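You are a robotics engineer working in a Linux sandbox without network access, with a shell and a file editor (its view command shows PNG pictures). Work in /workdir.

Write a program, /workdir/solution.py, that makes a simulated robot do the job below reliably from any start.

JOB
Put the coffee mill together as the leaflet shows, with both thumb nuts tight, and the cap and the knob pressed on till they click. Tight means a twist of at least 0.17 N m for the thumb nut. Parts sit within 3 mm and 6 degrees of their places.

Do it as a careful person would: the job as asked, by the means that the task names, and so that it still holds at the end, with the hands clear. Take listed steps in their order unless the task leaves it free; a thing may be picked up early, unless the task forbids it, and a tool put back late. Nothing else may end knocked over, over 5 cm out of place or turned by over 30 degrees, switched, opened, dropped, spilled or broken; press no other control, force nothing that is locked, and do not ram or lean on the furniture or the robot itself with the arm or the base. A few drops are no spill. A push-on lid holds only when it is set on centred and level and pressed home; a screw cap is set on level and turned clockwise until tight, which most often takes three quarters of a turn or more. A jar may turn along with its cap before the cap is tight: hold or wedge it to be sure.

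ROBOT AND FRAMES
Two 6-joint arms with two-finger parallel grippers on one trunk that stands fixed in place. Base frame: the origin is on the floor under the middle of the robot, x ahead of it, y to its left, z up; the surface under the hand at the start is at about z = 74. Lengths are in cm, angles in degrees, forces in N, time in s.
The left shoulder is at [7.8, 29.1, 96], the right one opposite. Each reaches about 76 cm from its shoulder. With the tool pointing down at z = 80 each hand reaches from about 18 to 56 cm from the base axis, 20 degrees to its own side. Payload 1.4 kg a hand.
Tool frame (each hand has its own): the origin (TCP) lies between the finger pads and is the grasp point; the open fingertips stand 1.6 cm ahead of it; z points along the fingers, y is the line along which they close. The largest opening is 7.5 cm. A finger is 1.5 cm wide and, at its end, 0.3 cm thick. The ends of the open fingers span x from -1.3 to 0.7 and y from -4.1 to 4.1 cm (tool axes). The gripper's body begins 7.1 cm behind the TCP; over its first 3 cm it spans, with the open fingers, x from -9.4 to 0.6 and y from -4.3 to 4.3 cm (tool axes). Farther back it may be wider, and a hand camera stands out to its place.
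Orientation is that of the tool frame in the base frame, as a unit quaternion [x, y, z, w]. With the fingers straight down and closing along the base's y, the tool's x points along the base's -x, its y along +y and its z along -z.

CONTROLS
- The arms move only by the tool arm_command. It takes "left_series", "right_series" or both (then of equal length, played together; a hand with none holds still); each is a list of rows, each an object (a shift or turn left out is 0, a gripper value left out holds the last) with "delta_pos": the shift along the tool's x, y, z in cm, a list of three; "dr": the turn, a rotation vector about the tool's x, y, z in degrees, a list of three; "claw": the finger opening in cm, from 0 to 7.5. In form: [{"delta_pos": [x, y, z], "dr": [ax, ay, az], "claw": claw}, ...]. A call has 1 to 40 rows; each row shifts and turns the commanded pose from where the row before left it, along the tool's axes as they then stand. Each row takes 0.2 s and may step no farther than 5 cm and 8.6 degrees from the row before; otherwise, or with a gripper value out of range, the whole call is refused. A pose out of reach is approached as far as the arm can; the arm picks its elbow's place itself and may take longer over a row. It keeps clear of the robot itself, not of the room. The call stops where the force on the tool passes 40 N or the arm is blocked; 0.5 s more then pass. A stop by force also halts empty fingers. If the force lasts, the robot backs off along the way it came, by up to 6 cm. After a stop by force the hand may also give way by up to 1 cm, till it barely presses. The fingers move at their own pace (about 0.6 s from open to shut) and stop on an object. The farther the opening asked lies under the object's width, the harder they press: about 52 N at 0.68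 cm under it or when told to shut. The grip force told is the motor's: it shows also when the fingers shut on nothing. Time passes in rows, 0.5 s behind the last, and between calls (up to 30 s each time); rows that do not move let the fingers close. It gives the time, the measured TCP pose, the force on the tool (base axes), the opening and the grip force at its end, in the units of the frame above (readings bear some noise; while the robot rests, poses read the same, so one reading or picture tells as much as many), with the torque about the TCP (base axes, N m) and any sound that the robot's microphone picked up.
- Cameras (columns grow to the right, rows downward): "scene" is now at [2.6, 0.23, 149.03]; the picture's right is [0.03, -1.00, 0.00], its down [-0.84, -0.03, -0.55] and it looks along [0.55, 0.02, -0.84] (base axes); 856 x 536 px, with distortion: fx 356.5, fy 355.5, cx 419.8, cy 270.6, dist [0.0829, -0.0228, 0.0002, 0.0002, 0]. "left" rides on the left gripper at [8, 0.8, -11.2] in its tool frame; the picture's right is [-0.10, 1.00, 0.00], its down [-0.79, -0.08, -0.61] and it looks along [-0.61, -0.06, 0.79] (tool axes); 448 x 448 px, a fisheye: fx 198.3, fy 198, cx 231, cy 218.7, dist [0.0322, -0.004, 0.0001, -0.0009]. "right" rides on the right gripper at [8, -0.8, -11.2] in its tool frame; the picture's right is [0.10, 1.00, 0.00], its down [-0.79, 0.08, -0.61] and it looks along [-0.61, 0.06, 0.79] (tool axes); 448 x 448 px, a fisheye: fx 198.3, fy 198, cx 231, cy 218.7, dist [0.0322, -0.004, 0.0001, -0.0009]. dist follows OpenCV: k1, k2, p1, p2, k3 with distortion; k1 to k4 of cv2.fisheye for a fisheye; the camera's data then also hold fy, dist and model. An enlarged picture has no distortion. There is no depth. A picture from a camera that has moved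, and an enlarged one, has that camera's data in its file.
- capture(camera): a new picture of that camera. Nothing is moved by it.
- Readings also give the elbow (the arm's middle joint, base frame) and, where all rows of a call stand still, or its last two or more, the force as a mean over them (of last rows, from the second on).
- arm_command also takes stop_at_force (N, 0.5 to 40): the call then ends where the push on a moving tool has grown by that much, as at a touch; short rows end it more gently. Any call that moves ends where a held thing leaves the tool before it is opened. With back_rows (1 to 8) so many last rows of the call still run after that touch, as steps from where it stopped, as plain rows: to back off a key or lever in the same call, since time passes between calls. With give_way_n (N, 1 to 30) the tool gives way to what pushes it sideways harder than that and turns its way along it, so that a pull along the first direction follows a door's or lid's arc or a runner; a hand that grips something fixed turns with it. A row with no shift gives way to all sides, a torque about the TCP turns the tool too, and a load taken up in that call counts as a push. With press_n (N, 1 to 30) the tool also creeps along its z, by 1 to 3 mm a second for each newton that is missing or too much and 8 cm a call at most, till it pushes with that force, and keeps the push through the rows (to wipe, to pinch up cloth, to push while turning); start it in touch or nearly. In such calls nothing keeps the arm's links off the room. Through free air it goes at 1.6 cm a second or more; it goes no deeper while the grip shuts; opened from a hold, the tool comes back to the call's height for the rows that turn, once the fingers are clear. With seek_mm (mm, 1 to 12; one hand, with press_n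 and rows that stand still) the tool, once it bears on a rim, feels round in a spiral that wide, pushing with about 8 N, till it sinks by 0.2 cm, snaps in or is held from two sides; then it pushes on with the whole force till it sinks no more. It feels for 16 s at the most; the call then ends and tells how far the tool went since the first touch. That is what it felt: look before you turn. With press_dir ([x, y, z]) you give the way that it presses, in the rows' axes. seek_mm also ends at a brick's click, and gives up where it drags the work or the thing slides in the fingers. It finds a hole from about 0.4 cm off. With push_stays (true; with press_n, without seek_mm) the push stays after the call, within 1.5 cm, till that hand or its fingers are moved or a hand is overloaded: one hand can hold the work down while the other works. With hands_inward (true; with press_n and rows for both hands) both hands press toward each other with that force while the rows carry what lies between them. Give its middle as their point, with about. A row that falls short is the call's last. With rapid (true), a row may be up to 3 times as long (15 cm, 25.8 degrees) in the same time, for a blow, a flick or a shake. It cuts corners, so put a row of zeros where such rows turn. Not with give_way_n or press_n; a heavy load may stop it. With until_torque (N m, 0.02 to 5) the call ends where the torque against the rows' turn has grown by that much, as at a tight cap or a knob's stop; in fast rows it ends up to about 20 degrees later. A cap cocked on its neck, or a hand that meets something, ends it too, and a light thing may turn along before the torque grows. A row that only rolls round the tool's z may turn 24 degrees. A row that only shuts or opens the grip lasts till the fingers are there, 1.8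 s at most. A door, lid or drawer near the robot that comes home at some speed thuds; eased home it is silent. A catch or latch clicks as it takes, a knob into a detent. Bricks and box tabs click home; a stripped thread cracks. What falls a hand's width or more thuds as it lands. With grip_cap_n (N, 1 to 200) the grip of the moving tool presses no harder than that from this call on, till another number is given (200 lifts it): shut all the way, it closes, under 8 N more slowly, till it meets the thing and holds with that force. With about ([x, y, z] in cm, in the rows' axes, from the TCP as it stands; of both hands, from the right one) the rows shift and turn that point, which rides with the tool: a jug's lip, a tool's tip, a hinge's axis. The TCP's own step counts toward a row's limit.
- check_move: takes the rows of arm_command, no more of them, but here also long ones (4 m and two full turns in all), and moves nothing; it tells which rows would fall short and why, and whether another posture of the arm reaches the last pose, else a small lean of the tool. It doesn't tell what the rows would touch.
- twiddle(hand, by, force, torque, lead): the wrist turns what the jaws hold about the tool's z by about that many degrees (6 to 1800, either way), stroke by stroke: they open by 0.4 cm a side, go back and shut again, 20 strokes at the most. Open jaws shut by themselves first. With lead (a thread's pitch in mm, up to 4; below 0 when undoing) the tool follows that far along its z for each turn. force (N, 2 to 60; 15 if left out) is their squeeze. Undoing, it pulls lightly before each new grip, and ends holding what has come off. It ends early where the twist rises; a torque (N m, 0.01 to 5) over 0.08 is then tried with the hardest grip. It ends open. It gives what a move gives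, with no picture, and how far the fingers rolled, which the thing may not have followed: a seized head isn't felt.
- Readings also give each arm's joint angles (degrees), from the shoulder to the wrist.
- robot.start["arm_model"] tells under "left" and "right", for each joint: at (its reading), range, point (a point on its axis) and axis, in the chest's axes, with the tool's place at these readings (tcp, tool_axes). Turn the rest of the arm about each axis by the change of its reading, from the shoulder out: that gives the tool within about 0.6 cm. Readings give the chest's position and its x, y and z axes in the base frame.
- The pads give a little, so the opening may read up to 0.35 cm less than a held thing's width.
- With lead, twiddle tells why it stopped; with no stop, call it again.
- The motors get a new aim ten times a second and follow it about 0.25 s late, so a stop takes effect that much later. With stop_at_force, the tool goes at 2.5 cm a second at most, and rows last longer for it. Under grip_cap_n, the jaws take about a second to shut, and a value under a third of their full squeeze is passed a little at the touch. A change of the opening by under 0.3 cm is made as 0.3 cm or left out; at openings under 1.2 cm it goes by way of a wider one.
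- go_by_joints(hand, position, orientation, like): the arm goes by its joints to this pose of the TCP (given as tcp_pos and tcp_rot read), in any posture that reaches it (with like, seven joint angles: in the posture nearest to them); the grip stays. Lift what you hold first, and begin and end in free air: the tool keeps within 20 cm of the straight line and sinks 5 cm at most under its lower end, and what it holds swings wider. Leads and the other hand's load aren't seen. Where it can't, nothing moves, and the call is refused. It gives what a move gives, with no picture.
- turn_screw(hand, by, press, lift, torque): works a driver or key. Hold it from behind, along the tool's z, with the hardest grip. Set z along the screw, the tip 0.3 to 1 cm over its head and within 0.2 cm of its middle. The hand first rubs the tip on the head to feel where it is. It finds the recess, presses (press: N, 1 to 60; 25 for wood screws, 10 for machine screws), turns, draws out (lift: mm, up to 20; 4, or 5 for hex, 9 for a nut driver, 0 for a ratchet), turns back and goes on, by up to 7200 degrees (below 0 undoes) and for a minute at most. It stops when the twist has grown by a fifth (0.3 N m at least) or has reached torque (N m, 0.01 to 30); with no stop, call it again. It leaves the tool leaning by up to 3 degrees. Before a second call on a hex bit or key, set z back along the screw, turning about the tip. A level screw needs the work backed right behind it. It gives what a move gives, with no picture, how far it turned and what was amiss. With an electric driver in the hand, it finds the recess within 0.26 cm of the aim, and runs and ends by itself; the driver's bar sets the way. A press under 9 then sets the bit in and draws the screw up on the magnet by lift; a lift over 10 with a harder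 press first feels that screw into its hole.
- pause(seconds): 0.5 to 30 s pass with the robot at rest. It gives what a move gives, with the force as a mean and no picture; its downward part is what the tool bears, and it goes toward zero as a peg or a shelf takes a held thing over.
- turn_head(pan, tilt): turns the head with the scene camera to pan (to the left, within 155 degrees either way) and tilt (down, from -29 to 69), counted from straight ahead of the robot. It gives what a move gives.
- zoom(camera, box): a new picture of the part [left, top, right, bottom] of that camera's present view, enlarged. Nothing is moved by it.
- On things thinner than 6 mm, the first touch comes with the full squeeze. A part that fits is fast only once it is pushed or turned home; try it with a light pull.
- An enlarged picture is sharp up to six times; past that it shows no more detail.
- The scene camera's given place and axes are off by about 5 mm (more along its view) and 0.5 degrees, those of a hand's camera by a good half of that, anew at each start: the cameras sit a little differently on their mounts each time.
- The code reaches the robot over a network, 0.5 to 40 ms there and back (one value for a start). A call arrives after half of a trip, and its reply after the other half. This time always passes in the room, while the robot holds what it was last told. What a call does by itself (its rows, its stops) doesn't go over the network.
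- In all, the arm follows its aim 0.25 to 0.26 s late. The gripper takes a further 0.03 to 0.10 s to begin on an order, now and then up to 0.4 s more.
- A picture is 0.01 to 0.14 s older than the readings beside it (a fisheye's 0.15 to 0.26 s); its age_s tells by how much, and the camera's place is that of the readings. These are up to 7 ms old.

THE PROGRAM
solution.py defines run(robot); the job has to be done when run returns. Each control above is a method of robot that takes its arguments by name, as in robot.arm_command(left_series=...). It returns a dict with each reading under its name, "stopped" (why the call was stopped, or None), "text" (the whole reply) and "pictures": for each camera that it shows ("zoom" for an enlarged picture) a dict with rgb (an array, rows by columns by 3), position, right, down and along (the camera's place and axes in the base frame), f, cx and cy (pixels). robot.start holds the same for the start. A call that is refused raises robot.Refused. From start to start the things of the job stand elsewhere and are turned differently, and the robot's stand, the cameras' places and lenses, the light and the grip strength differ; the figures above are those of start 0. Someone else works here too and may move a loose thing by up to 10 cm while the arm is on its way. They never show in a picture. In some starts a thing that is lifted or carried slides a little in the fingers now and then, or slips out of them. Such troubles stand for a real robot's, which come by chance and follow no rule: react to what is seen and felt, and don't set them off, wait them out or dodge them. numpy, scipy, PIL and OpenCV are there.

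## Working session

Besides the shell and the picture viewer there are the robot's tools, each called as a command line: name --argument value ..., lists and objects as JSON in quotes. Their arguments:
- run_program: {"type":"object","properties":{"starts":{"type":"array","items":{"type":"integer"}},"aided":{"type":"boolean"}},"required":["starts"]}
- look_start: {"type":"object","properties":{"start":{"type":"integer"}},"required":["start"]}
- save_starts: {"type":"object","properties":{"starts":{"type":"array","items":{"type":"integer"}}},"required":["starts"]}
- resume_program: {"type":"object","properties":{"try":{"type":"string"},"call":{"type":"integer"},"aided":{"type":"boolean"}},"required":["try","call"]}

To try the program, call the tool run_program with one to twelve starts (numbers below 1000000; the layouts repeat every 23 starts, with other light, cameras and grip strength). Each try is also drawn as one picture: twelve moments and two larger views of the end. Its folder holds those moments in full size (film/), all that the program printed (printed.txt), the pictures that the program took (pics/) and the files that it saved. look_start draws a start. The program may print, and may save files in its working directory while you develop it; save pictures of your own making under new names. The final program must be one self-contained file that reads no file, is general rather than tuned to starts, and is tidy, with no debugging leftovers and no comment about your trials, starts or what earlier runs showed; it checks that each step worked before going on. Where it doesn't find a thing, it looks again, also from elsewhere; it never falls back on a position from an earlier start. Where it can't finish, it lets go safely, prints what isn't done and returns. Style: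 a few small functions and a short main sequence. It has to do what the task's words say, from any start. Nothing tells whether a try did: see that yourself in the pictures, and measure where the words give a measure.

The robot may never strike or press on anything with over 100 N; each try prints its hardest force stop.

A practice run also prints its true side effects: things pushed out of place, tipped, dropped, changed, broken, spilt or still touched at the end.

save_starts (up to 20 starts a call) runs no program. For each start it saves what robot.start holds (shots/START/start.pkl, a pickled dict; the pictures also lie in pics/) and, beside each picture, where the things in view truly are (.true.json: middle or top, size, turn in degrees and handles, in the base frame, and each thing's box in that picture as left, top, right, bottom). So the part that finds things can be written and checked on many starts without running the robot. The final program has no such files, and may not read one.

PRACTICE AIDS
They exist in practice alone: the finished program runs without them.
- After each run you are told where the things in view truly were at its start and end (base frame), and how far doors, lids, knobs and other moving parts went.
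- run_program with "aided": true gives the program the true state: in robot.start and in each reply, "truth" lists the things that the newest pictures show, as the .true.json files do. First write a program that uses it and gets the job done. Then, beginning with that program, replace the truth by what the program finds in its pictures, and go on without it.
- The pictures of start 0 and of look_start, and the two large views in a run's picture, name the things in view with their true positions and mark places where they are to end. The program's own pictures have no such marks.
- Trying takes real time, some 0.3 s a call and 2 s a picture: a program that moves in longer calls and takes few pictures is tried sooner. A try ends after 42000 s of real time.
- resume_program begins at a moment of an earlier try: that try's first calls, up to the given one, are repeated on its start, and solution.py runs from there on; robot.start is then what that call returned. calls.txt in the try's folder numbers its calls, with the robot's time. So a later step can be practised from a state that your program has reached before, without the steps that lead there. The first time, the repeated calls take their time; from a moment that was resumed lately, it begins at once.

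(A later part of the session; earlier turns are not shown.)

```bash
cd /workdir; cat src/h_bench.py
```

```text
# ---------------------------------------------------------------- getting about, picking up and putting down

PARKED = {side: tool_pose(side, [swing, -35, 125, 55, 0, 0]) for side, swing in (("left", 80), ("right", -80))}
ON_TABLE = np.array([0.6, 0.6, 0.03, 0.1, 0.1, 4])


class Bench:
    """The two arms, and what is known of the mill, the loose parts and the things that are to stay."""

    def __init__(self, robot):
        self.robot, self.heard = robot, set()
        self.arms = {side: Arm(robot, side, self.heard) for side in SHOULDER}
        self.mill, self.loose, self.fixed, self.table = None, [], [], None
        self.doubted = []  # things that a hand did not find where the head saw them
        self.tried = []  # the last grip, and those like it
        self.skew = np.eye(4)  # takes what the head sees to where the arms find it

    @property
    def things(self):
        return [self.mill, *self.loose, *self.fixed] if self.mill else []

    def points(self, *left_out):
        return points_of(self.things, *left_out)

    def missing(self, kinds):
        known = [*self.things, *self.mill.parts, *(arm.load for arm in self.arms.values() if arm.load)]
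        return list((Counter(kinds) - Counter(thing.kind for thing in known)).elements())

    def near(self, arm, thing=None):
        """The shapes that may hide a thing from an arm's camera."""
        return [shape for other in self.things if other is not thing and norm(gap(other.pose, arm.pose)[:2]) < 22
                for shape in other.shapes]

    def travel(self, arm, goal, claw=None, above=TABLE):
        hand = fingers(arm.width if claw is None else claw)
        if arm.load:
            own = corners(arm.load.model)
            hand += posed(box(*zip(own.min(0), own.max(0))), arm.load.pose)
        goal = raised(arm.side, joints(arm.side, goal), hand, above)
        path = route(arm.side, arm.angles, goal, hand, self.points(), arm.load, self.table)
        stopped = arm.play(path + arm.sag, claw=claw)["stopped"]
        if stopped or norm(gap(arm.pose, tool_pose(arm.side, goal))[:3]) > 3.5:
            if berth(arm.side, arm.pose) < 3:
                arm.follow([shift(3, 0, 2) @ arm.pose])
            raise Trouble(f"the {arm.side} arm met something on its way")

    def park(self, but=None):
        for arm in self.arms.values():
            if arm.side != but and norm(gap(arm.pose, PARKED[arm.side])[:3]) > 4:
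                self.travel(arm, PARKED[arm.side])

    def use(self, side):
        """One arm, with the other one out of its way."""
        self.park(but=side)
        return self.arms[side]

    def watch_mill(self, arm):
        focus = corners(self.mill.shapes)
        if arm.pose[2, 3] < TABLE + DECK:
            focus = focus[focus[:, 2] < TABLE + DECK]
        elif self.mill.parts:
            focus = focus[focus[:, 2] > TABLE + DECK - 2]
        arm.watch(self.mill, self.near(arm, self.mill), focus)

    def view_mill(self, arm, aside=0, lean=20, reach=50):
        self.travel(arm, viewpoint(arm.side, top_of(self.mill), aside, lean, reach), claw=7.5)
        self.watch_mill(arm)

    def approach(self, arm, pose, claw=None):
        """Brings the tool to a pose in the mill's frame, and looks at the mill from above it first."""
        arm.expect(ON_TABLE * [0.5, 0.5, 1, 1, 1, 0.3])
        for level in min(top_of(self.mill)[2] + 1.5, TABLE + pose[2, 3] + 4), TABLE:
            if norm(gap(arm.pose, self.mill.pose @ pose)[:3]) > 2:
                self.travel(arm, self.mill.pose @ pose, claw, level)
                self.watch_mill(arm)
                claw = None
        if claw is not None:
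            arm.grip(claw)


def top_of(thing):
    return np.r_[place(thing.pose)[:2], thing.points[:, 2].max()]


def reach_for(bench, arm, thing, grip, claw, height):
    """Brings the hand to a height over its grip on a thing that stands on the table, by two looks at the thing."""
    planned = thing.pose
    bench.travel(arm, shift(z=height + 3) @ planned @ grip.pose, claw)
    tilting = min(tilt(rest_of(thing) @ inv(planned)) / 3, 3) if thing.kind != "shaft" else 1
    arm.expect(ON_TABLE + [0, 0, tilting / 15, tilting, tilting, 8 * lying(thing)])
    arm.watch(thing, bench.near(arm, thing), corners(thing.shapes))
    if norm(gap(planned, thing.pose)[:2]) > 2.5:
        raise Trouble(f"the {thing.kind} has been moved")
    arm.settle(shift(z=height) @ thing.pose @ grip.pose, 0.2)
    arm.watch(thing, bench.near(arm, thing), corners(thing.shapes))
    if norm(gap(arm.pose, thing.pose @ grip.pose)[:2]) > 0.25:
        arm.ease(shift(z=height) @ thing.pose @ grip.pose)


def reach_down(arm, thing, grip):
    arm.ease(thing.pose @ grip.pose)
    miss = norm(gap(arm.pose, thing.pose @ grip.pose)[:3])
    if miss > 0.55:
        raise Trouble(f"the fingers did not get down to the {thing.kind}")
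    if miss > 0.18:
        arm.settle(thing.pose @ grip.pose, 0.15)


def pick_up(bench, arm, thing, grip, errand=None):
    bench.doubted.append(Thing(thing.kind, thing.pose))
    bench.tried = [other for other in GRIPS[thing.kind] if norm(gap(other.pose, grip.pose)[3:]) < 40]
    reach_for(bench, arm, thing, grip, opening(grip), hover(thing, grip))
    with arm.leaving(np.array([0, 0, 2.5])):
        reach_down(arm, thing, grip)
        held = inv(arm.pose) @ thing.pose
        arm.grip(0)
        if arm.width < 0.03 or abs(arm.width + 0.15 - grip.width) > 0.4:
            raise Trouble(f"the fingers did not close on the {thing.kind}")
        bench.loose.remove(thing)
        bench.doubted.clear()
        arm.hold(Thing(thing.kind, held), thing.pose, errand)
    arm.see_load(bench.near(arm))


def put_down(bench, arm, spot):
    def tool(height):
        return shift(z=height) @ spot @ inv(arm.load.pose)

    bench.travel(arm, tool(3.5))
    with contextlib.suppress(Trouble):
        arm.see_load(bench.near(arm))
    arm.settle(tool(1.3), 0.15, at_worst=3)
    with arm.leaving(np.array([0, 0, 4])):
        arm.ease(tool(-0.2))
        bench.loose.append(Thing(arm.load.kind, spot))
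        arm.let_go()


def put_back(bench):
    """Sets a load down where it stood; if it has turned in the fingers too far for that, on a spot that suits the arm."""
    for arm in bench.arms.values():
        if arm.load:
            spots = np.array([arm.origin, *free_spots(Thing(arm.load.kind, arm.origin), bench.things, bench.table)[0]])
            tools = spots @ inv(arm.load.pose)
            spare = comfort(arm.side, tools).clip(None, 20) - 0.01 * norm(spots[:, :3, 3] - place(arm.origin), axis=1)
            order = [0] if spare[0] > -1 else np.argsort(-spare)[:50]
            put_down(bench, arm, spots[next((k for k in order if free(arm.side, tools[[k]], arm.width + 1, bench.points())), 0)])


def draw_closer(bench, thing):
    """Draws a part that no grip gets at over the table with the shut fingers."""
    side, way = plan_draw(thing, [other for other in bench.things if other is not thing], bench.table)
    arm, poses = bench.use(side), inv(thing.pose) @ way
    bench.doubted.append(Thing(thing.kind, thing.pose))
    reach_for(bench, arm, thing, Grip(poses[0], 0, 0), 0.3, hover(thing, Grip(poses[0], 0, 0)) + 1.3)
    with arm.leaving(np.array([0, 0, 2])):
        arm.ease(thing.pose @ poses[0])
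        arm.follow(thing.pose @ poses[[0, 0, 0, *range(9)]], force=(0, 0, 0 if lying(thing) else -4))
        arm.follow([shift(z=1) @ arm.pose])
    survey(bench)


def stop_over(bench, thing, site, barred=()):
    """Moves a part to a spot from which it can go onto a mill at the site; first, if need be, a part in its way."""
    others, seat = [other for other in bench.things if other is not thing], SEATS[thing.kind]
    ways, plan = ways_in(thing.kind, site @ seated(seat.base).pose, open_places(bench.mill, thing.kind)), None
    if pickable(thing, others):
        plan = plan_stopover(thing, ways, others, mill_before(thing.kind, site), barred, bench.table)
    else:
        for other in bench.loose:
            if pickable(other, bench.things) and pickable(thing, [rest for rest in others if rest is not other]):
                return stop_over(bench, other, site, barred)
    if not plan:
        return draw_closer(bench, thing)
    side, grip, spot = plan
    pick_up(bench, bench.use(side), thing, grip)
    put_down(bench, bench.arms[side], spot)
    if lying(thing):  # it may have rolled or tipped on
        bench.loose.pop()
        survey(bench)
```

```bash
cd /workdir; cat src/i_steps.py
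```

```text
# ---------------------------------------------------------------- looking things over

LARGE = ["drawer", "hopper", "lid"]
SMALL = ["shaft", "crank", "ring", "knob", "nut", "nut", "cap", "spacer"]
TOPS = {"case": (4.3, DECK), "holder": (1.7, 2), "lid": (2.1, 0.706)}  # how far out and how high a part may rest on them


def find_mill(bench, view):
    found = find(view, ["case"], known=[bench.mill] * bool(bench.mill))
    if not found:
        raise Trouble("the case is not in sight")
    case, period = found[0], 90
    if not bench.mill or not bench.mill.parts:
        case, period = Thing("case", case.pose), 180
        face_case(case, [view.enlarge(around(corners(case.shapes), 1.5))])
    if bench.mill:
        bench.mill.pose = case.pose @ turn(z=period * round((yaw(bench.mill.pose) - yaw(case.pose)) / period))
    else:
        bench.mill, bench.table = case, view.table
    view.hide(bench.mill.shapes)


def find_parts(bench, view, fallen, known=()):
    """Adds the missing things that a view shows: the large ones, the shaft in its holder, and then the small ones."""
    def add(things):
        for thing in things:
            if not any(overlap(thing, other) for other in bench.loose):
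                (bench.fixed if thing.kind == "holder" else bench.loose).append(thing)

    add(find(view, bench.missing(["holder", *LARGE]), fallen, known, bench.doubted))
    for shaft in [Thing("shaft", shift(z=1) @ thing.pose) for thing in bench.fixed if thing.kind == "holder" and bench.missing(["shaft"])]:
        if locate(shaft.model, shaft.pose, view.picture, [0.1, 0.1, 0.1, 1.5, 1.5, 2], view.hidden).share > LEAST_SHARE:
            bench.loose.append(shaft)
            view.hide(shaft.shapes)
    add(find(view, bench.missing(SMALL), fallen, known, bench.doubted))


def survey(bench):
    """Finds the things on the table with the head's camera."""
    bench.park()
    view, again = overview(bench.robot, bench.skew, bench.table), bool(bench.mill)
    find_mill(bench, view)
    known = [thing for thing in bench.things if not any(alike(thing, other) for other in bench.doubted)]
    bench.loose, bench.fixed = [], find(view, ["leaflet"], known=known)
    find_parts(bench, view, again, known)


def look_around(bench, kinds):
    """Searches for missing parts with the hands' cameras, first where the head cannot see."""
    behind = place(bench.mill.pose)[:2] * (1 + 14 / norm(place(bench.mill.pose)[:2]))
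    spots = [(x, y) for x in (22, 38, 54) for y in (-13, 13, -38, 38) if bench.table.margin([x, y]) > -8]
    for side, spot in [*((side, behind) for side in SHOULDER), *((nearer(spot), spot) for spot in spots)]:
        if not bench.missing(kinds):
            return
        arm = bench.use(side)
        bench.travel(arm, viewpoint(side, np.r_[spot, TABLE + 12], 0, 20, 50), claw=7.5)
        view = View(arm.picture(carry(standing(*spot), [(15, 0, 0), (0, 15, 0), (-12, 0, 0), (0, -15, 0)])), arm.picture, bench.table)
        view.hide(arm.hand())
        for thing in bench.things:
            seen = locate(thing.model, thing.pose, view.picture, ON_TABLE + [0, 0, 0.2, 0, 0, 0], view.hidden)
            view.hide(posed(thing.model, seen.pose if seen.share > LEAST_SHARE else thing.pose))
        find_parts(bench, view, True)
    if bench.missing(kinds):
        raise Trouble(f"the {bench.missing(kinds)[0]} is nowhere to be seen")


def look_on_top(bench, kind):
    """Searches for a part that has dropped onto another thing."""
    bench.park()
    view = overview(bench.robot, bench.skew, bench.table)
    view.hide([shape for thing in bench.things for shape in thing.shapes])
    for thing in [thing for thing in bench.things if thing.kind in TOPS]:
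        out, height = TOPS[thing.kind]
        spots = carry(thing.pose, [(x, y, height) for x, y in itertools.product((-out, 0, out), repeat=2) if x or y])
        part = view.look_closer(kind, spots, out / 3.5, bench.doubted, thing.points[thing.points[:, 2] > spots[0, 2] + 0.4])
        if part:
            return bench.loose.append(part)
    raise Trouble(f"the {kind} is nowhere to be seen")


def learn_arms(bench):
    """Learns the errors of the arms and the head, and where the case has its opening, from three looks with each hand."""
    case, first, pictures = bench.mill, bench.mill.pose, []
    for side in SHOULDER:
        arm = bench.use(side)
        bench.travel(arm, viewpoint(side, top_of(case), 0, 10, 30), claw=7.5)
        arm.find_fingers()
        arm.expect(ON_TABLE)
        for view in (0, 10, 30), (-30, 20, 55), (30, 30, 55):
            bench.view_mill(arm, *view)
            pictures.append(arm.picture(around(corners(case.shapes), 1)))
    face_case(case, pictures)
    skew = shift(*gap(first, case.pose)[:2])
    bench.skew = skew @ bench.skew
    for thing in bench.loose + bench.fixed:
        thing.pose = skew @ thing.pose


# ---------------------------------------------------------------- setting the case where the arms can work on it


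def clear_site(bench, site):
    """Takes away the parts that the case would push along, or that the mill would put out of reach."""
    case, moves = bench.mill, not at_site(bench.mill, site)
    track = [Thing("case", pose) for pose in slide_way(case.pose, site)[::4]]
    for thing in [thing for thing in bench.loose if thing.kind != "shaft"]:
        in_way = moves and swept(case, place(site)[:2], thing) < 1.5
        if in_way or not pickable(thing, [mill_before(thing.kind, site)]):
            if thing in bench.loose and pickable(thing, bench.things):
                stop_over(bench, thing, site, track)


def at_site(case, site, within=1.2):
    return norm(gap(case.pose, site) * [1, 1, 0, 0, 0, 0.3]) < within


def slide_case(bench, arm, grip, way):
    """Pinches the deck between its bore and its edge, takes most of the case's weight and slides it along the way."""
    case, goal = bench.mill, way[-1] @ grip.pose
    lift = (0, 0, 5.5), place(inv(grip.pose))
    reach_for(bench, arm, case, grip, opening(grip), 2.5)
    with arm.leaving(np.array([0, 0, 2])):
        reach_down(arm, case, grip)
        arm.grip(0)
        arm.follow([arm.pose, *way @ grip.pose], *lift)
        aim = goal
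        for _ in range(3):
            if abs(arm.width - grip.width) > 0.8:
                raise Trouble("the fingers lost the case")
            arm.play(shaken([arm.posture(aim, *lift)] * 6, 1.2, 0))
            aim = nudged(aim, gap(arm.pose, goal).clip(-2, 2) * [0.8, 0.8, 0, 0, 0, 0.8])
        slid = arm.pose @ inv(grip.pose)
        case.pose = standing(*place(slid @ shift(z=DECK))[:2], yaw(slid))
        arm.follow([case.pose @ grip.pose])
    arm.expect(ON_TABLE)
    bench.watch_mill(arm)


def set_case(bench):
    """Brings the case to a site where the arms can do every step."""
    put_back(bench)
    look_around(bench, LARGE + SMALL)
    case, site = bench.mill, choose_site(bench.mill, bench.loose, bench.fixed, bench.table)
    clear_site(bench, site)
    for within in np.linspace(1.2, 2.4, 7):
        if at_site(case, site, within):
            return
        side, grip, way = plan_slide(case, site, bench.points(case))
        slide_case(bench, bench.use(side), grip, way)
    raise Trouble("the case does not follow the hand")


# ---------------------------------------------------------------- fitting the parts

SPOTS = np.mgrid[-0.45:0.46:0.03, -0.45:0.46:0.03].reshape(2, -1).T


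def feel_for_hole(arm, tool, where, push, most_twist):
    """Pecks at the likeliest spots, one after the other and with more and more twist, till the load sinks in."""
    level, odds, spot = where()[2], np.exp(-0.5 * (norm(SPOTS, axis=1) / 0.13)**2), np.zeros(2)
    for k in range(16):
        for tried in spot, where()[:2]:
            odds *= 1 - 0.5 * np.exp(-0.5 * (norm(SPOTS - tried, axis=1) / 0.08)**2)
        spot, twist = SPOTS[odds.argmax()], most_twist * np.clip(k - 1, 0, 6) / 6
        sweep = [tool(*spot, level, angle * (-1)**k) for angle in np.linspace(0, twist, 3 + int(twist / 4))]
        sweep = [arm.posture(pose, push) for pose in itertools.takewhile(lambda pose: comfort(arm.side, pose) > -2, sweep)]
        up = arm.posture(tool(*where()[:2], level + 0.5))
        down = [arm.posture(tool(*spot, level + height)) for height in np.linspace(0.35, 0, 8)]
        pressed = [arm.posture(tool(*spot, level), push * share) for share in (0.3, 0.6)]
        arm.play([up, up] + shaken(down, 0.9, 0.5) + shaken(pressed + sweep + sweep[::-1], 0.7, 0))
        if where()[2] < level - 0.25:
            return
    raise Trouble(f"the {arm.load.kind} does not go on")


def slide_home(arm, home, axes, seat):
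    """Slides the load down the z of the axes to its home in short steps; where it is held up, it feels for the hole."""
    def tool(x, y, z, twist=0):
        return shift(*axes @ [x, y, z]) @ home @ turn(z=twist) @ inv(arm.load.pose)

    def where():
        return gap(home, arm.pose @ arm.load.pose)[:3] @ axes

    aside = np.zeros(2)
    if seat.step:
        arm.ease(tool(*aside, seat.way))
    for _ in range(25):
        aim = max(where()[2] - min(0.55 + seat.way / 4, 1), -0.15)
        arm.ease(tool(*aside, aim))
        if where()[2] > aim + 0.55:
            feel_for_hole(arm, tool, where, -2 * axes[:, 2], seat.twist)
            aside = where()[:2]
        elif aim < 0:
            return
    raise Trouble(f"the {arm.load.kind} does not go home")


def check_seated(bench, arm, part, tilting=0.5):
    """Looks whether a part sits on the mill where it should, and gives its pose there."""
    for _ in range(3):
        rest = Thing("case", bench.mill.pose, [other for other in bench.mill.parts if other is not part])
        thing = Thing(part.kind, rest.pose @ part.pose)
        seen = arm.see(thing, [0.1, 0.1, 0.1, tilting, tilting, 2], rest.shapes + arm.hand(), corners(thing.shapes)).pose
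        sight = place(seen) - place(arm.pose @ arm.mount)
        aside = norm(np.cross(gap(thing.pose, seen)[:3], sight / norm(sight)))
        if aside < (0.55 if part.kind == "drawer" else 0.35) and tilt(inv(thing.pose) @ seen) < 15:
            return inv(rest.pose) @ seen
        bench.watch_mill(arm)
    raise Trouble(f"the {part.kind} does not sit right")


def look_for(bench, part):
    """Searches for a part that the head does not see: on its seat, all over the table, and on the other things."""
    for side in SHOULDER:
        with contextlib.suppress(Trouble):
            arm = bench.use(side)
            arm.expect(ON_TABLE)
            bench.view_mill(arm)
            check_seated(bench, arm, part)
            return bench.mill.parts.append(part)
    try:
        look_around(bench, [part.kind] * (bench.mill.count(part.kind) + 1))
    except Trouble:
        look_on_top(bench, part.kind)


def see_crank(bench, arm, crank):
    """Looks where the crank's pin is, and turns and tilts the crank on the shaft to suit."""
    pin, hub = carry(check_seated(bench, arm, crank, 2), (PIN, 0, 1.08)), seated("crank").pose
    crank.pose = hub @ turn(z=bearing(pin)) @ turn(y=np.degrees((hub[2, 3] + 1.08 - pin[2]) / PIN))
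    return pin


def put_on(bench, arm):
    """Fits the load to the mill."""
    mill, part, seat = bench.mill, Thing(arm.load.kind, arm.errand), SEATS[arm.load.kind]

    def tool(distance):
        return seat.before(distance) @ part.pose @ inv(arm.load.pose)

    bench.approach(arm, tool(seat.way + 2.5))
    arm.see_load(mill.shapes)
    arm.settle(mill.pose @ tool(seat.way + 1), 0.2)
    arm.see_load(mill.shapes)
    bench.watch_mill(arm)
    if part.kind == "knob":
        part.pose = shift(*see_crank(bench, arm, mill.part("crank")) - place(part.pose)) @ part.pose
    arm.settle(mill.pose @ tool(seat.way + 0.3))
    axes = (mill.pose @ seat.axes)[:3, :3]
    with arm.leaving(1.5 * axes[:, 2]):
        slide_home(arm, mill.pose @ part.pose, axes, seat)
        if part.kind == "hopper":  # its play on the studs is taken up so that the shaft leans away from the crank
            arm.ease(mill.pose @ shift(-0.3) @ tool(0))
        arm.let_go()
    part.pose = shift(z=-seat.drop) @ part.pose
    (see_crank if part.kind == "crank" else check_seated)(bench, arm, part)
    mill.parts.append(part)


def fit(bench, kind):
    """Brings a loose part to its seat, by a stop on the table if one arm cannot do that in one grip."""
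    mill, count = bench.mill, bench.mill.count(kind) + 1
    for arm in bench.arms.values():
        if arm.load and arm.errand is not None:
            return put_on(bench, arm)
    put_back(bench)
    base = mill.part("crank") if kind == "knob" else seated(SEATS[kind].base)
    ways = ways_in(kind, base.pose, open_places(mill, kind))
    for least in ENOUGH, 2, 2, 2:
        if bench.missing([kind] * count):
            look_for(bench, Thing(kind, shift(z=-SEATS[kind].drop) @ ways[0, 0]))
        if mill.count(kind) == count:
            return
        things = [thing for thing in bench.loose if thing.kind == kind]
        for thing in things:
            plan = plan_carry(thing, mill.pose @ ways, bench.points(thing), least)
            if plan:
                side, grip, k = plan
                pick_up(bench, bench.use(side), thing, grip, ways[k, 0])
                return put_on(bench, bench.arms[side])
        if kind == "shaft" and not lying(things[0]):
            set_case(bench)
        else:
            stop_over(bench, things[0], mill.pose)
    raise Trouble(f"no arm can bring the {kind} to its place")


# ---------------------------------------------------------------- making the parts fast

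TIGHT = 0.4  # N m as read, with the wrist's friction in it
WIND_UP = 0.025  # N m for each degree that the hand turns on at a tight nut
NUT_HOME, PITCH = 10.06, 0.1
CLICKS = {"snap", "click"}


def screw_down(arm, nut, stroke, length):
    """Whole strokes while the nut is still high on its stud; then short turns, with a reading of the twist after each."""
    angle, twists, lift = 0, [0], 0.1
    arm.grip(0)
    while twists[-1] < TIGHT and sum(twist > 0.68 * TIGHT for twist in twists[-12:]) < 6:
        if angle >= length:
            arm.follow([stroke(angle)])
            arm.follow([shift(z=lift) @ stroke(max(back, 0)) for back in np.arange(angle, -16, -8)], claw=3.3)
            arm.grip(0)
            angle, lift = 0, np.clip(lift + 0.6 * gap(arm.pose, stroke(0))[2], -0.4, 0.6)
        to_go = (nut.pose[2, 3] - NUT_HOME) / PITCH * 360
        if not 1.9 < arm.width < 2.45 or to_go < -2500:
            raise Trouble("the nut does not follow the fingers")
        step = min(length - angle, max(to_go - 450, (TIGHT - max(*twists[-2:], 0.08)) / WIND_UP, 3))
        reply = arm.follow([stroke(on) for on in np.linspace(angle, angle + step, int(step / 8) + 2)[1:]], force=(0, 0, -4))
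        twists.append(reply[arm.side + "_wrist_torque"][2])
        angle, nut.pose = angle + step, shift(z=-PITCH * step / 360) @ nut.pose
    arm.follow([arm.pose])


def tighten(bench):
    """Screws the last nut down."""
    def stroke(angle):
        return shift(z=max(nut.pose[2, 3] - NUT_HOME - 0.35, 0)) @ mill.pose @ stud @ turn(z=-angle) @ STROKES[lean, first]

    mill, nut = bench.mill, bench.mill.part("nut")
    stud = turn(z=bearing(place(nut.pose)) - 45) @ shift(5, 5, NUT_HOME + 0.2)
    lengths = np.array([stroke_lengths(side, mill.pose @ stud) for side in SHOULDER])
    (side, lean, first), length = np.unravel_index(lengths.argmax(), lengths.shape), lengths.max()
    if length < 20:
        raise Trouble("no arm gets at the nut")
    arm, up = bench.use(list(SHOULDER)[side]), shift(z=2.2)
    bench.approach(arm, inv(mill.pose) @ up @ stroke(length / 2), claw=3.3)
    for angles in np.arange(length / 2, length, 8), np.arange(length, 0, -8):
        arm.follow([up @ stroke(angle) for angle in angles])
        bench.watch_mill(arm)
    arm.settle(up @ stroke(0), 0.15)
    with arm.leaving(np.array([0, 0, 1])):
        arm.ease(stroke(0))
        screw_down(arm, nut, stroke, length)
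    nut.pose = shift(*place(nut.pose)[:2], NUT_HOME)
    arm.expect(ON_TABLE)
    bench.watch_mill(arm)
    check_seated(bench, arm, nut)


def choose_way(bench, ways, width):
    """The arm for, and the best of, some ways that are given in the mill's frame."""
    choice = best_way(bench.mill.pose @ ways, width, bench.points(bench.mill), 1)
    if not choice:
        raise Trouble("no arm gets at the mill")
    return bench.use(choice[0]), ways[choice[1]]


def press_cap(bench):
    """Presses on top of the cap with the shut fingers as upright as can be, harder and harder till it clicks."""
    mill, presses = bench.mill, seated("cap").pose @ PRESSES
    ways = next((ways for ways in presses if best_way(mill.pose @ ways, 0.3, bench.points(mill))), np.vstack(presses))
    arm, (touch, close, above) = choose_way(bench, ways, 0.3)
    bench.approach(arm, above, claw=0.25)
    arm.settle(mill.pose @ above, 0.2)
    bench.watch_mill(arm)
    arm.settle(mill.pose @ close)
    bench.heard.clear()
    with arm.leaving(np.array([0, 0, 2.5])):
        arm.ease(mill.pose @ touch)
        start = arm.pose
        for force in range(3, 37, 3):
            arm.follow([start] * 2, force=(0, 0, -force))
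            if bench.heard & CLICKS:
                return
    raise Trouble("the cap did not click")


def pinch_knob(bench):
    """Pinches the knob onto the crank, as a push from above would lever the cap off, and turns the crank straight."""
    mill, off = bench.mill, yaw(bench.mill.part("crank").pose)
    arm, (pinch, before) = choose_way(bench, seated("crank").pose @ turn(z=off) @ PINCHES, 7)
    bench.approach(arm, before, claw=7.2)
    arm.settle(mill.pose @ before, 0.15)
    bench.heard -= CLICKS
    with arm.leaving(-arm.pose[:3, 2]):
        arm.ease(mill.pose @ pinch)
        for force in 6, 12, 18, 25, 35, 50:
            arm.grip(0, force)
            if bench.heard & CLICKS:
                break
        if abs(arm.width - 4.25) > 0.3:
            raise Trouble("the knob did not go home")
        if abs(off) > 1.2:
            arm.move(mill.pose @ turn(z=-off - 0.7 * np.sign(off)) @ pinch, 0.2)
        arm.grip(7.2)
    return arm


def press_knob(bench):
    """Presses the knob on, and looks whether it and the cap sit and the crank points as in the leaflet."""
    crank, cap, knob = map(bench.mill.part, ("crank", "cap", "knob"))
    for within in 1.8, 2.5, 4:
        arm = pinch_knob(bench)
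        bench.view_mill(arm)
        knob.pose = shift(*see_crank(bench, arm, crank) - [0, 0, 0.2])
        check_seated(bench, arm, knob)
        check_seated(bench, arm, cap)
        if "pop" in bench.heard:
            press_cap(bench)
        elif abs(yaw(crank.pose)) < within:
            return
    raise Trouble("the crank does not point as in the leaflet")


def shut_drawer(bench):
    """Pushes the drawer home by its knob."""
    mill, drawer = bench.mill, bench.mill.part("drawer")
    arm, (shut, before) = choose_way(bench, PUSHES, 0.4)
    bench.approach(arm, before, claw=0.4)
    arm.settle(mill.pose @ before, 0.15)
    with arm.leaving(carry(turn(z=yaw(mill.pose)), (0, -0.5, 0.3))):
        arm.ease(mill.pose @ shift(y=0.5) @ shut)
        arm.play(shaken([arm.posture(arm.pose, 4 * mill.pose[:3, 1])] * 8, 0.8, 0))
        drawer.pose = shift(0, SHUT, drawer.pose[2, 3])
    bench.approach(arm, shift(z=9) @ before, claw=6)
    check_seated(bench, arm, drawer)
```

```bash
cd /workdir; cat src/j_main.py; sed -n 1,200p src/f_plan.py
```

```text
# ---------------------------------------------------------------- the job

STEPS = [
    ("looking the case over", learn_arms), ("setting the case within reach", set_case),
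    ("the shaft", fit, "shaft"), ("the ring burr", fit, "ring"), ("the hopper", fit, "hopper"),
    ("the first nut", fit, "nut"), ("tightening it", tighten), ("the second nut", fit, "nut"), ("tightening it", tighten),
    ("the lid", fit, "lid"), ("the spacer", fit, "spacer"), ("the crank", fit, "crank"),
    ("the cap", fit, "cap"), ("pressing it on", press_cap), ("the knob", fit, "knob"), ("pressing it on", press_knob),
    ("the drawer", fit, "drawer"), ("shutting it", shut_drawer),
]


def attempt(bench, step, *details):
    """Does a step; after trouble it tries again: once with the part in hand, then with a new look and another grip."""
    bench.tried = []
    for again in range(7):
        try:
            if again > 1:
                put_back(bench)
            if (again or not bench.mill) and not any(arm.load for arm in bench.arms.values()):
                survey(bench)
            step(bench, *details)
            return True
        except Trouble as trouble:
            print("Trouble:", trouble)
            while bench.tried:
                bench.tried.pop().dislike += 5
    return False


def run(robot):
    bench = Bench(robot)
    for k, (_, *step) in enumerate(STEPS):
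        if not attempt(bench, *step):
            print("Not done:", ", ".join(name for name, *_ in STEPS[k:]))
            break
    for last in put_back, Bench.park:
        with contextlib.suppress(Trouble):
            last(bench)
# ---------------------------------------------------------------- how each part is gripped, and where it goes

ROUND = range(0, 360, 15)
LEANS = (-20, -10, 0, 10, 20, 28, 35, 41, 46, 50, 56)
ALONG_SPOKES = (-30, -15, 0, 15, 30, 150, 165, 180, 195, 210)
FLAT = (64, 72, 80, 88)  # leans for a part that has fallen on its side


@dataclass
class Grip:
    pose: np.ndarray  # of the tool, in the part's frame
    width: float
    dislike: float
    lying_only: bool = False  # it serves to turn a fallen part round on the table


def grip_pose(point, heading, lean):
    """The tool with the lowest edge of its fingertips level with a point, and their faces about it."""
    slant = np.sin(np.radians(lean))
    return shift(*point) @ turn(z=heading) @ hand_pose([0.8 * slant - 0.15, 0, 0.6 * abs(slant)], 0, lean)


def grips(point, width, headings=ROUND, dislike=0, leans=LEANS):
    return [Grip(grip_pose(point, heading, lean), width, dislike + abs(lean - 20) / 3) for heading in headings for lean in leans]


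GRIPS = {
    "case": [grip for side in ROUND[::6] for grip in grips(carry(turn(z=side), (4.3, 0, DECK - 1.3)), 4.6, (side - 90, side + 90))],
    "shaft": grips((0, 0, 9.2), 0.89, leans=LEANS + FLAT),
    "ring": grips((0, 0, 1.8), 4.03, leans=LEANS + FLAT),
    "hopper": [grip for lean in LEANS for height in [np.interp(lean, (0, 10, 28, 50), (3.15, 2.8, 2.8, 3.15))]
               for grip in grips((0, 0, height), 1.9, ALONG_SPOKES, 6 * (height - 2.8), [lean])]
    + [grip for end in (0, 180) for angle in (-40, -20, 20, 40)
       for grip in grips(carry(turn(z=end + angle), (3.44, 0, 3.4)), 0.31, [end + angle - 90 * np.sign(angle)], 25)],
    "nut": grips((0, 0, 0.45), 2.35, leans=LEANS + FLAT),
    "lid": grips((0, 0, 0.95), 2.4),
    "spacer": grips((0, 0, 0.12), 1.8, leans=LEANS + FLAT),
    "crank": grips((0, 0, 0.15), 1.78, (0, 180)) + grips((8.21, 0, 1.1), 0.58, ROUND, 25, LEANS + FLAT),
    "cap": grips((0, 0, 0.2), 1.57, leans=LEANS + FLAT),
    "knob": grips((0, 0, 1.7), 2.9, leans=LEANS + FLAT),
    "drawer": grips((0, -4.1, 1.1), 6.29, [90], -3, LEANS[-5:]) + grips((0, 0, 1.6), 5.49, (90, 270), 10)
    + grips((0, 5.9, 2), 0.33, (0, 180), 25, LEANS[:-4]),
}


def lying_grips(kind, along, height, width, length=None):
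    """Grips across a fallen part, so far from its middle and with the fingertips at a height; and grips on its two ends."""
    return [Grip(inv(at_rest(kind, fall)) @ grip_pose((along, 0, height), heading, lean), size, 20 + abs(lean - 10) / 3, True)
            for fall in FALLS[kind] for heading, size in zip(ROUND[::6], [width, length if tilt(fall) < 135 else None] * 2)
            if size for lean in (-30, *LEANS)]


for _kind, *_sizes in [("shaft", -4.9, 0.6, 1.6), ("shaft", -0.6, 0.1, 0.89), ("shaft", 3.6, 0.1, 0.89),
                       ("ring", 0, 1.2, 4.03, 2.8), ("nut", 0.1, 0.35, 2.35, 1.39), ("spacer", 0, 0.15, 1.8, 1.02),
                       ("crank", 0, 0.3, 0.67), ("cap", -0.2, 0.12, 1.57, 1.77), ("knob", 0.65, 0.7, 2.9)]:
    GRIPS[_kind] += lying_grips(_kind, *_sizes)


@dataclass
class Seat:
    base: str  # the part that it goes on
    places: list  # in the base's frame
    turns: range  # in which it looks the same
    way: float  # how far it slides to get there
    drop: float = 0  # how far it sinks when it is let go
    step: float = 0  # how much higher it comes in, to be set down on a ledge before it slides
    twist: float = 0  # how far it is turned to and fro when it does not go on
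    axes: np.ndarray = field(default_factory=shift)  # in which it slides down z

    def before(self, distance):
        return shift(*self.axes[:3, 2] * distance) @ shift(z=self.step * (distance > self.way))


PIN = 8.21
SHUT = -2.13
SEATS = {
    "shaft": Seat("case", [shift(z=5.4)], ROUND[::6], 4.3),
    "ring": Seat("case", [shift(z=8.15)], ROUND, 10.65, drop=0.25),
    "hopper": Seat("case", [shift(z=DECK) @ turn(z=45)], ROUND[::12], 9.1, twist=4),
    "nut": Seat("case", [shift(5, 5, 10.7), shift(-5, -5, 10.7)], ROUND, 0.8),
    "lid": Seat("case", [shift(z=13.92)], ROUND, 4.9),
    "spacer": Seat("case", [shift(z=15.62)], ROUND, 3.2),
    "crank": Seat("shaft", [shift(z=11.23)], ROUND[:1], 2.2, twist=70),
    "cap": Seat("case", [shift(z=18)], ROUND, 0.8),
    "knob": Seat("crank", [shift(PIN, 0, 1.08)], ROUND, 1),
    "drawer": Seat("case", [shift(0, SHUT - 3, 1.13)], ROUND[:1], 7.05, step=0.7, twist=6, axes=turn(x=90)),
}

# ---------------------------------------------------------------- choosing poses that suit the arms

BODY = np.c_[corners(GRIPPER), np.ones(len(GRIPPER) * 8)].T
FLANKS = np.vstack([np.linspace((x0, side * y0, z0, 1), (x1, side * y1, z1, 1), 6) for side in (1, -1)
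                    for x0, y0, z0, x1, y1, z1 in [(-0.6, 3, 1.6, -9, 5.5, -8), (0.7, 3, 1.6, 0.7, 5.5, -8), (2, 3, -10, 9, 2, -10)]]).T
STAND_FRONT, STAND_TOP, ARM_FOOT = 16.7, 85.9, 6
ACROSS = 78  # the swing at which an arm would meet the other one
ENOUGH = 6


def berth(side, poses):
    """How far (cm) a hand stays from the table, the robot's stand and its own arm's foot."""
    body, flanks = poses[..., :3, :] @ BODY, poses[..., :3:2, :] @ FLANKS
    x, y, z = np.moveaxis(body, -2, 0)
    foot = np.maximum(np.hypot(x - SHOULDER[side][0], y - SHOULDER[side][1]), z - SHOULDER[side][2]) - ARM_FOOT
    stand = [np.maximum(part[..., 0, :] - STAND_FRONT, part[..., -1, :] - STAND_TOP) for part in (body, flanks)]
    return np.min([gaps.min(-1) for gaps in (z - TABLE, foot, *stand)], 0)


def comfort(side, poses):
    """What an arm has to spare at tool poses: degrees at its joints, or fifths of a cm of its berth."""
    q = joints(side, poses)
    spare = np.minimum((q - LOWEST) * [1, 1, 0.5, 1, 1, 1], HIGHEST - q).min(-1)
    spare = np.array(np.minimum(spare, ACROSS + np.sign(SHOULDER[side][1]) * q[..., 0]))
    spare[spare > 0] = np.minimum(spare[spare > 0], 5 * berth(side, poses[spare > 0]))
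    return spare


def comforts(side, ways, kind):
    """The least comfort along each of a part's ways (rows) in each of its grips (columns)."""
    def along(parts):
        tools = parts @ poses
        barred = np.where(parts[..., 2, 2] > 0.7, lying_only, np.abs(tools[..., 2, 1]) > 0.15)
        return (comfort(side, tools) - 999 * barred).min(0)

    poses, lying_only = np.array([grip.pose for grip in GRIPS[kind]]), np.array([grip.lying_only for grip in GRIPS[kind]])
    return np.array([along(way[:, None]) for way in np.array(ways)])


def room(side, q, hand, points):
    """How far an arm, with these blocks for its hand, stays from the points."""
    frames = joint_frames(side, q)
    return min(clearance(blocks, frames[k], points) for blocks, k in ((GRIPPER + hand, 6), (WRIST_SHAPE, 3), (FOREARM_SHAPE, 2)))


def free(side, poses, width, points):
    """Whether an arm keeps clear of the points at these tool poses; its fingertips may come close from above."""
    tips, roots = fingers(width)[::2], fingers(width)[1::2]
    return all(room(side, joints(side, pose), roots, points) > 0.5 and clearance(tips, shift(z=0.7) @ pose, points) > 0.3
               for pose in poses)


def best_way(ways, width, points, least=ENOUGH):
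    """The arm and the number of the most comfortable way (a row of tool poses) that is free; or None."""
    choices = [(spare, side, k) for side in SHOULDER for k, spare in enumerate(comfort(side, ways).min(1)) if spare > least]
    return next(((side, k) for _, side, k in sorted(choices, reverse=True) if free(side, ways[k], width, points)), None)


def opening(grip):
    return min(grip.width + 1.5, 7.5)


def hover(thing, grip):
    """How far the tool has to rise from a grip for its fingertips to be above the thing."""
    return thing.points[:, 2].max() - carry(thing.pose @ grip.pose, [(0.6, 0, 1.6), (-0.6, 0, 1.6)])[:, 2].min() + 0.5


def plan_carry(thing, ways, points, least=ENOUGH):
    """The arm, the grip and the number of the way that suit best to pick a thing up and put it in; or None."""
    choices, blocked = [], set()
    for side in SHOULDER:
        picks, puts = comforts(side, [[thing.pose]], thing.kind), comforts(side, ways, thing.kind)
        values = np.minimum(picks, puts).clip(0, 25) + (picks + puts) / 20 - [grip.dislike for grip in GRIPS[thing.kind]]
        choices += [(values[k, n], side, n, k) for k, n in np.argwhere(np.minimum(picks, puts) > least)]
    for _, side, n, k in sorted(choices, reverse=True):
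        grip = GRIPS[thing.kind][n]
        lifts = [shift(z=z) for z in (0, hover(thing, grip) + 2.5, *[9, 15] * (least >= ENOUGH))] @ thing.pose @ grip.pose
        if (side, n) in blocked or comfort(side, lifts[:2]).min() < least or not free(side, lifts, opening(grip) + 0.6, points):
            blocked.add((side, n))
        elif free(side, np.array(ways[k]) @ grip.pose, grip.width + 0.8, points):
            return side, grip, k


def pickable(thing, others):
    return plan_carry(thing, [[thing.pose]], points_of(others, thing), 1) is not None


def ways_to_lay(thing):
    """How a part may be set down: as it rests now, or tipped so far that it drops onto its next face towards upright."""
    rest = rest_of(thing)
    if not lying(thing) or thing.kind == "shaft":
        return [rest]
    return [rest, at_rest(thing.kind, turn(*rotvec(rest) * (1 - 72 / tilt(rest))))]


def free_spots(thing, others, table):
    """Poses in which a thing could be set down on the table among the others, and the room (cm) around each."""
    lays = np.array(ways_to_lay(thing))
    spots = np.array([standing(x, y, angle) for x in range(26, 62, 3) for y in range(-57, 58, 3)
                      if table.margin([x, y]) > 2 for angle in ROUND[::2]])
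    covered = np.unique(np.vstack([carry(lay, SURFACE[thing.kind])[:, :2] for lay in lays]).round(), axis=0)
    covered = (spots[:, :2, :2] @ covered.T + spots[:, :2, 3:]).swapaxes(1, 2)
    gaps = KDTree(points_of(others)[:, :2]).query(covered, distance_upper_bound=6)[0]
    gaps = np.minimum(gaps, table.margin(covered) - 4 * lying(thing)).min(1).clip(0, 6)
    return (spots[gaps > 2, None] @ lays).reshape(-1, 4, 4), gaps[gaps > 2].repeat(len(lays))


def plan_stopover(thing, ways, others, mill, barred, table):
    """The arm, the grip and a spot in no other part's way, from which a part gets onto a mill in one move or two; or None."""
    def ease_of(spots, ends):
        both = np.array([np.minimum(comforts(side, spots[:, None], thing.kind), comforts(side, ends, thing.kind).max(0))
                         for side in SHOULDER])
```

```bash
cd /workdir; sed -n 200,445p src/f_plan.py
```

```text
                         for side in SHOULDER])
        return np.where(both > 0, both.clip(0, 20) - [grip.dislike for grip in GRIPS[thing.kind]], -999).max((0, 2))

    spots, gaps = free_spots(thing, [*others, mill, *barred], table)
    values = 3 * gaps - 0.2 * norm(spots[:, :3, 3] - place(thing.pose), axis=1) + ease_of(spots, [[thing.pose]])
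    later = [mill] + [other for other in others if other.kind != "case"]
    waiting = [other for other in later if other.kind in SEATS and pickable(other, later)]
    for _ in range(2):
        totals = values + ease_of(spots, ways)
        order = np.argsort(-totals)[:min(700, np.sum(totals > -500))]
        for spot in spots[order[::len(order) // 100 + 1]]:
            moved = Thing(thing.kind, spot)
            if plan_carry(moved, ways, points_of(later)) and all(pickable(other, [moved, *later]) for other in waiting):
                plan = plan_carry(thing, [[spot]], points_of(others)) or plan_carry(thing, [[spot]], points_of(others), 1)
                if plan:
                    return *plan[:2], spot
        onward = free_spots(thing, [mill], table)[0]
        ways = onward[np.argsort(-ease_of(onward, ways))[:200:5], None]


def plan_draw(thing, others, table):
    """The arm and the tool poses that draw a part to where a grip gets at it: from behind if it has fallen, else by its top."""
    for aside in sorted(range(-180, 180, 20), key=abs):
        lane = standing(*thing.middle[:2], outward(nearer(thing.middle), thing.middle) + aside)
        own, stops = carry(inv(lane), thing.points), np.array([lane @ shift(-back) for back in range(9)])
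        if lying(thing):
            tip = own[np.abs(own[:, 1]) < 1, 0].max() + 0.8, 0, 0.4
            tools = [hand_pose(tip, heading, lean) @ turn(z=roll) for heading in ROUND[::3] for lean in (10, 25, 40) for roll in (0, 90, -90)]
        else:
            tip = 1.9 if thing.kind == "ring" else 0.6, 0, own[norm(own[:, :2], axis=1) < 2, 2].max() + 0.3
            tools = [hand_pose(tip, 0, lean) @ turn(z=roll) for lean in (50, 55, 60, 65) for roll in (90, -90)]
        track = [Thing(thing.kind, stop @ inv(lane) @ thing.pose) for stop in stops[1:]]
        swept_over = points_of(track)[:, :2]
        if table.margin(swept_over).min() > 1 + 3 * lying(thing) and KDTree(points_of(others)[:, :2]).query(swept_over)[0].min() > 0.45:
            ways = np.array([stops @ tool for tool in tools if not lying(thing) or clearance(fingers(0.3), tool, own) > 0])
            choice = len(ways) and pickable(track[-2], others) and best_way(ways, 0.3, points_of(others), 1)
            if choice:
                return choice[0], ways[choice[1]]
    raise Trouble(f"no arm can pick up the {thing.kind}")


# ---------------------------------------------------------------- ways through free air


def raised(side, q, hand, level):
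    """A posture like this one, with the hand's blocks above a level if the arm reaches that high."""
    pose = tool_pose(side, q)
    rise = level - carry(pose, corners(GRIPPER + hand))[:, 2].min()
    return q.clip(LOWEST, HIGHEST) if rise <= 0 else joints(side, shift(z=rise) @ pose).clip(LOWEST + 4, HIGHEST - 4)


def through(side, postures, pace):
    """A smooth row of postures, so many cm apart, that passes close by the given ones."""
    tips = np.array([place(tool_pose(side, q)) for q in postures])
    ways = np.r_[0, np.cumsum(np.maximum(np.abs(np.diff(postures, axis=0)).max(1) / 2, norm(np.diff(tips, axis=0), axis=1)))]
    stops = np.linspace(0, ways[-1], int(ways[-1] / pace) + 2)
    path = np.pad(np.transpose([np.interp(stops, ways, angles) for angles in np.transpose(postures)]), ((1, 3), (0, 0)), "edge")
    return ndimage.convolve1d(path, [0.3, 0.4, 0.3], 0)


def cheapest_path(end, sizes, toll):
    """The cells of a grid, from its origin to an end, with the least sum of toll times way (A*); or None."""
    queue, done = [(0, 0, [(0, 0, 0)])], set()
    while queue:
        _, cost, path = heapq.heappop(queue)
        if path[-1] == end:
            return path
        if path[-1] not in done:
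            done.add(path[-1])
            for step in itertools.product((0, 1), (-1, 0, 1), (-1, 0, 1)):
                cell = tuple(map(sum, zip(path[-1], step)))
                if cell not in done and cell[0] <= end[0] and toll(*cell) < np.inf:
                    total = cost + toll(*cell) * norm(sizes * step)
                    heapq.heappush(queue, (total + 3 * norm(sizes * cell - sizes * end), total, [*path, cell]))


def route(side, start, goal, hand, points, load, table):
    """Postures from one to another that keep clear by rising or drawing aside. A load goes upright, low and over bare table."""
    def posture(k, aside, rise):
        q, up = np.linspace(start, goal, count + 1)[k], np.linspace(first[2], last[2] - [0, 0, 0, 2 * rises], count + 1)[k]
        pose = tool_pose(side, q)
        righting = bool(load) * np.degrees(np.cross(pose[:3, :3] @ up[:3], [0, 0, 1]))
        way = carry(turn(z=across if load else q[0]), (-3.5 * aside, 0, up[3] + 2 * rise - pose[2, 3]))
        return joints(side, nudged(pose, np.r_[way, righting]))

    @functools.cache
    def toll(k, aside, rise):
        if not (-3 <= aside <= 6 and TABLE < first[2, 3] + 2 * rise < max(first[2, 3], last[2, 3], TABLE + 32) + 4):
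            return np.inf
        wanted = posture(k, aside, rise)
        q = wanted.clip(LOWEST + 2, HIGHEST - 2)
        height, free_room = spare(q)
        dislike = height / 3 + norm(q - wanted) + 2 * max(4 - bare(q), 0) if load else max(9 - height, 0) / 2
        return 1 + 4 * (3 - free_room)**2 + dislike if free_room > least else np.inf

    def bare(q):
        below = carry(tool_pose(side, q), carried)[:, :2]
        return min(covered.query(below, distance_upper_bound=4)[0].min(), table.margin(below.mean(0)) - 2)

    def spare(q):
        pose = tool_pose(side, q)
        height = carry(pose, outermost)[:, 2].min() - TABLE
        return height, min(room(side, q, hand, points), berth(side, pose), height)

    first, last, outermost = tool_pose(side, start), tool_pose(side, goal), corners(hand)
    covered, carried = KDTree(points[:, :2]), load and load.points[::10]
    across = bearing(gap(first, last)) + np.copysign(90, start[0] - goal[0])
    count, rises = len(through(side, np.linspace(start, goal, 8), 3.5)) - 5, round((last[2, 3] - first[2, 3]) / 2)
    least = min(spare(start)[1], spare(goal)[1], 1) - 0.2
    path = cheapest_path((count, 0, rises), np.array([3.5, 3.5, 2]), toll)
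    if not path:
        raise Trouble(f"the {side} arm finds no free way")
    between = [posture(*cell).clip(LOWEST + 2, HIGHEST - 2) for cell in path[1:-1]]
    return through(side, [start, *between, goal], 1.5 if load else 3.2)


def viewpoint(side, target, aside, lean, reach):
    """A tool pose high over the table, within a reach of the shoulder, from which the hand's camera sees a point."""
    away, heading = norm(target[:2] - SHOULDER[side][:2]), outward(side, target)
    swing = np.clip(heading - aside * 0.15, -100, 100)
    tips = carry(standing(*SHOULDER[side][:2], swing),
                 [(out, 0, target[2] - TABLE + 9) for out in np.arange(max(min(reach, away - 6), 30), 15, -2)])
    poses = np.array([hand_pose(tip, heading + aside, lean + more) for more in (0, 10, 20, 30) for tip in tips])
    return poses[np.argmax(comfort(side, poses) > ENOUGH + 4)]


# ---------------------------------------------------------------- choosing where to build the mill


def seated(kind):
    """A part as it is to sit on the case."""
    if kind == "case":
        return Thing(kind, np.eye(4))
    return Thing(kind, seated(SEATS[kind].base).pose @ SEATS[kind].places[0])


def mill_before(kind, site):
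    """The mill as it will stand at a site when a part's turn has come."""
    return Thing("case", site, [seated(earlier) for earlier in list(SEATS)[:list(SEATS).index(kind)]])


def open_places(mill, kind):
    """The places for a kind of part that are still empty."""
    taken = [place(part.pose) for part in mill.parts if part.kind == kind]
    return sorted(SEATS[kind].places, key=lambda spot: sum(norm(place(spot) - at) for at in taken))[len(taken):]


def ways_in(kind, base, places):
    """For each of the places on a base, and each turn: a part's pose when it is home, and before it slides there."""
    seat = SEATS[kind]
    return np.array([[base @ seat.before(distance) @ spot @ turn(z=angle) for distance in (0, seat.way + 1.5)]
                     for spot in places for angle in seat.turns])


def clear_of(poses, width, *kinds):
    """Which of these tool poses, in the case's frame, keep the hand clear of some of the mill's parts."""
    hand, points = fingers(width) + GRIPPER, np.vstack([seated(kind).points for kind in kinds])
    points = points[points[:, 2] > DECK + 1]
    return np.reshape([clearance(hand, pose, points) > 0.6 for pose in poses.reshape(-1, 4, 4)], poses.shape[:-2])


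STROKES = np.array([[grip_pose((0, 0, 0.4), -heading, lean) for heading in range(0, 360, 10)] for lean in (20, 10, 30, 0, 40)])
STROKE_FREE = clear_of(shift(5, 5, 10) @ STROKES, 3.3, "shaft", "hopper")
PINCHES = np.array([[hand_pose((PIN, 0, 2), heading, 90) @ turn(z=roll) @ shift(0.4, 0, 1.3 - back) for back in (0, 4.5)]
                    for roll in (90, -90) for heading in range(40, 321, 10)])
PINCHES = PINCHES[clear_of(seated("crank").pose @ PINCHES, 7, "case", "hopper", "lid", "shaft", "cap").all(1)]
PUSHES = np.array([[hand_pose((0, SHUT - 6.06 - out, 3.2), heading, lean) @ shift(0.55) for out in (0, 4.5)]
                   for heading in (90, 75, 105, 60, 120) for lean in (42, 38)])
PRESSES = np.array([[[turn(z=heading) @ hand_pose((-0.25, 0, 1.772 + height), 0, lean) @ shift(-0.626) for height in (-0.1, 0.4, 2)]
                     for heading in ROUND] for lean in (10, 20, 26, 32, 41)])
DRAWER_LANE = box((-3.5, 3.5), (-21, -6), (0, 6))


def stroke_lengths(side, nut):
    """For a nut whose -x -y side is the shaft's: the degrees that a stroke can turn from each of its starts."""
    usable = (comfort(side, nut @ shift(z=2) @ STROKES) > ENOUGH) & STROKE_FREE
    return 10 * (usable[:, (np.arange(36)[:, None] + np.arange(19)) % 36].cumprod(-1).sum(-1) - 1)


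def workable(site, points, least):
    """Whether every step can be done on a mill that stands there, among these points that stay."""
    def held(kind):
        ways = ways_in(kind, site @ seated(SEATS[kind].base).pose, SEATS[kind].places)[:2]
        usual = np.array([grip.pose for grip in GRIPS[kind] if grip.dislike < 8])
        return (ways[:, None] @ usual[:, None]).reshape(-1, 2, 4, 4), GRIPS[kind][0].width + 1

    return clearance(DRAWER_LANE, site, points) > 1 and all(
        best_way(*work, points, least)
        for work in [(site @ PUSHES, 1), (site @ seated("crank").pose @ PINCHES, 7), *map(held, ("drawer", "crank", "hopper", "knob"))])


def swept(case, spot, thing):
    """How far a thing stays from the case while that slides to a spot and turns there."""
    points = thing.points[::7]
    points = points[points[:, 2] < TABLE + DECK + 2]
    stops = np.linspace(0, 1, 10)[:, None, None] * carry(inv(case.pose), [*spot, TABLE])
    sliding = np.abs(carry(inv(case.pose), points) - stops[1:])[..., :2].max(-1).min() - 6.8
    return min(sliding, norm(points[:, :2] - spot, axis=1).min() - 9.6)


def choose_site(case, loose, fixed, table):
    """The workable pose of the case that costs the least time for sliding it, clearing its way and turning the nuts."""
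    stuck = [thing for thing in loose if thing.kind == "shaft" or not pickable(thing, [case, *loose, *fixed])]
    sites, costs = [standing(*place(case.pose)[:2], yaw(case.pose))], [0]
    for spot in itertools.product(range(32, 58, 2), range(-44, 24, 2)):
        if table.margin(spot) > 8.5 and all(swept(case, spot, thing) > 1.5 for thing in fixed + stuck):
            extra = sum(swept(case, spot, thing) < 1.5 or norm(SHOULDER[nearer(place(thing.pose))][:2] - spot) > 56 for thing in loose)
            for angle in range(0, 360, 10):
                if max(comfort(side, standing(*spot, angle) @ PUSHES).min(1).max() for side in SHOULDER) > ENOUGH:
                    sites.append(standing(*spot, angle))
                    costs.append(40 + 40 * extra + norm(gap(case.pose, sites[-1]) * [4, 4, 0, 0, 0, 0.6], 1))
    for half in 0, 180:
        nuts = np.array(sites) @ turn(z=half) @ SEATS["nut"].places[0]
        costs += 15000 / np.clip([max(stroke_lengths(side, nut).max() for side in SHOULDER) - 30 for nut in nuts], 1, None)
    shaft = next(thing for thing in loose if thing.kind == "shaft")
    for least, k in itertools.product((ENOUGH + 6, ENOUGH + 2), np.argsort(costs)):
        if costs[k] < 3000 and workable(sites[k], points_of(fixed), least):
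            if plan_carry(shaft, ways_in("shaft", sites[k], SEATS["shaft"].places), Thing("case", sites[k]).points):
                return sites[k]
    raise Trouble("there is no place on the table where the arms can build the mill")


def nearer(point):
    return "left" if point[1] > 0 else "right"


def slide_way(start, site):
    slid = nudged(start, gap(start, site) * [1, 1, 0, 0, 0, 0])
    return np.array([start, *line(start, slid, 1), *line(slid, site, 2)])


def plan_slide(case, site, points):
    """The arm and the grip that slide and turn the case farthest towards the site, and the poses that it passes."""
    way, tall, choices = slide_way(case.pose, site), around(points[points[:, 2] > TABLE + 5], 1), []
    for side in SHOULDER:
        for grip, spare in zip(GRIPS["case"], np.minimum.accumulate(comforts(side, way[:, None], "case")).T):
            if spare[1] > 2:
                count = np.sum(spare >= min(spare[1], ENOUGH))
                choices.append((3 * count + min(spare[count - 1], 20) - grip.dislike, side, grip, way[:count]))
    for _, side, grip, poses in sorted(choices, key=lambda choice: -choice[0]):
        above = np.array([shift(z=5.5) @ poses[0], shift(z=4.5) @ poses[-1]]) @ grip.pose
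        if comfort(side, above).min() > 0 and free(side, poses[::2] @ grip.pose, grip.width, tall):
            return side, grip, poses
    raise Trouble("no arm can move the case")
```

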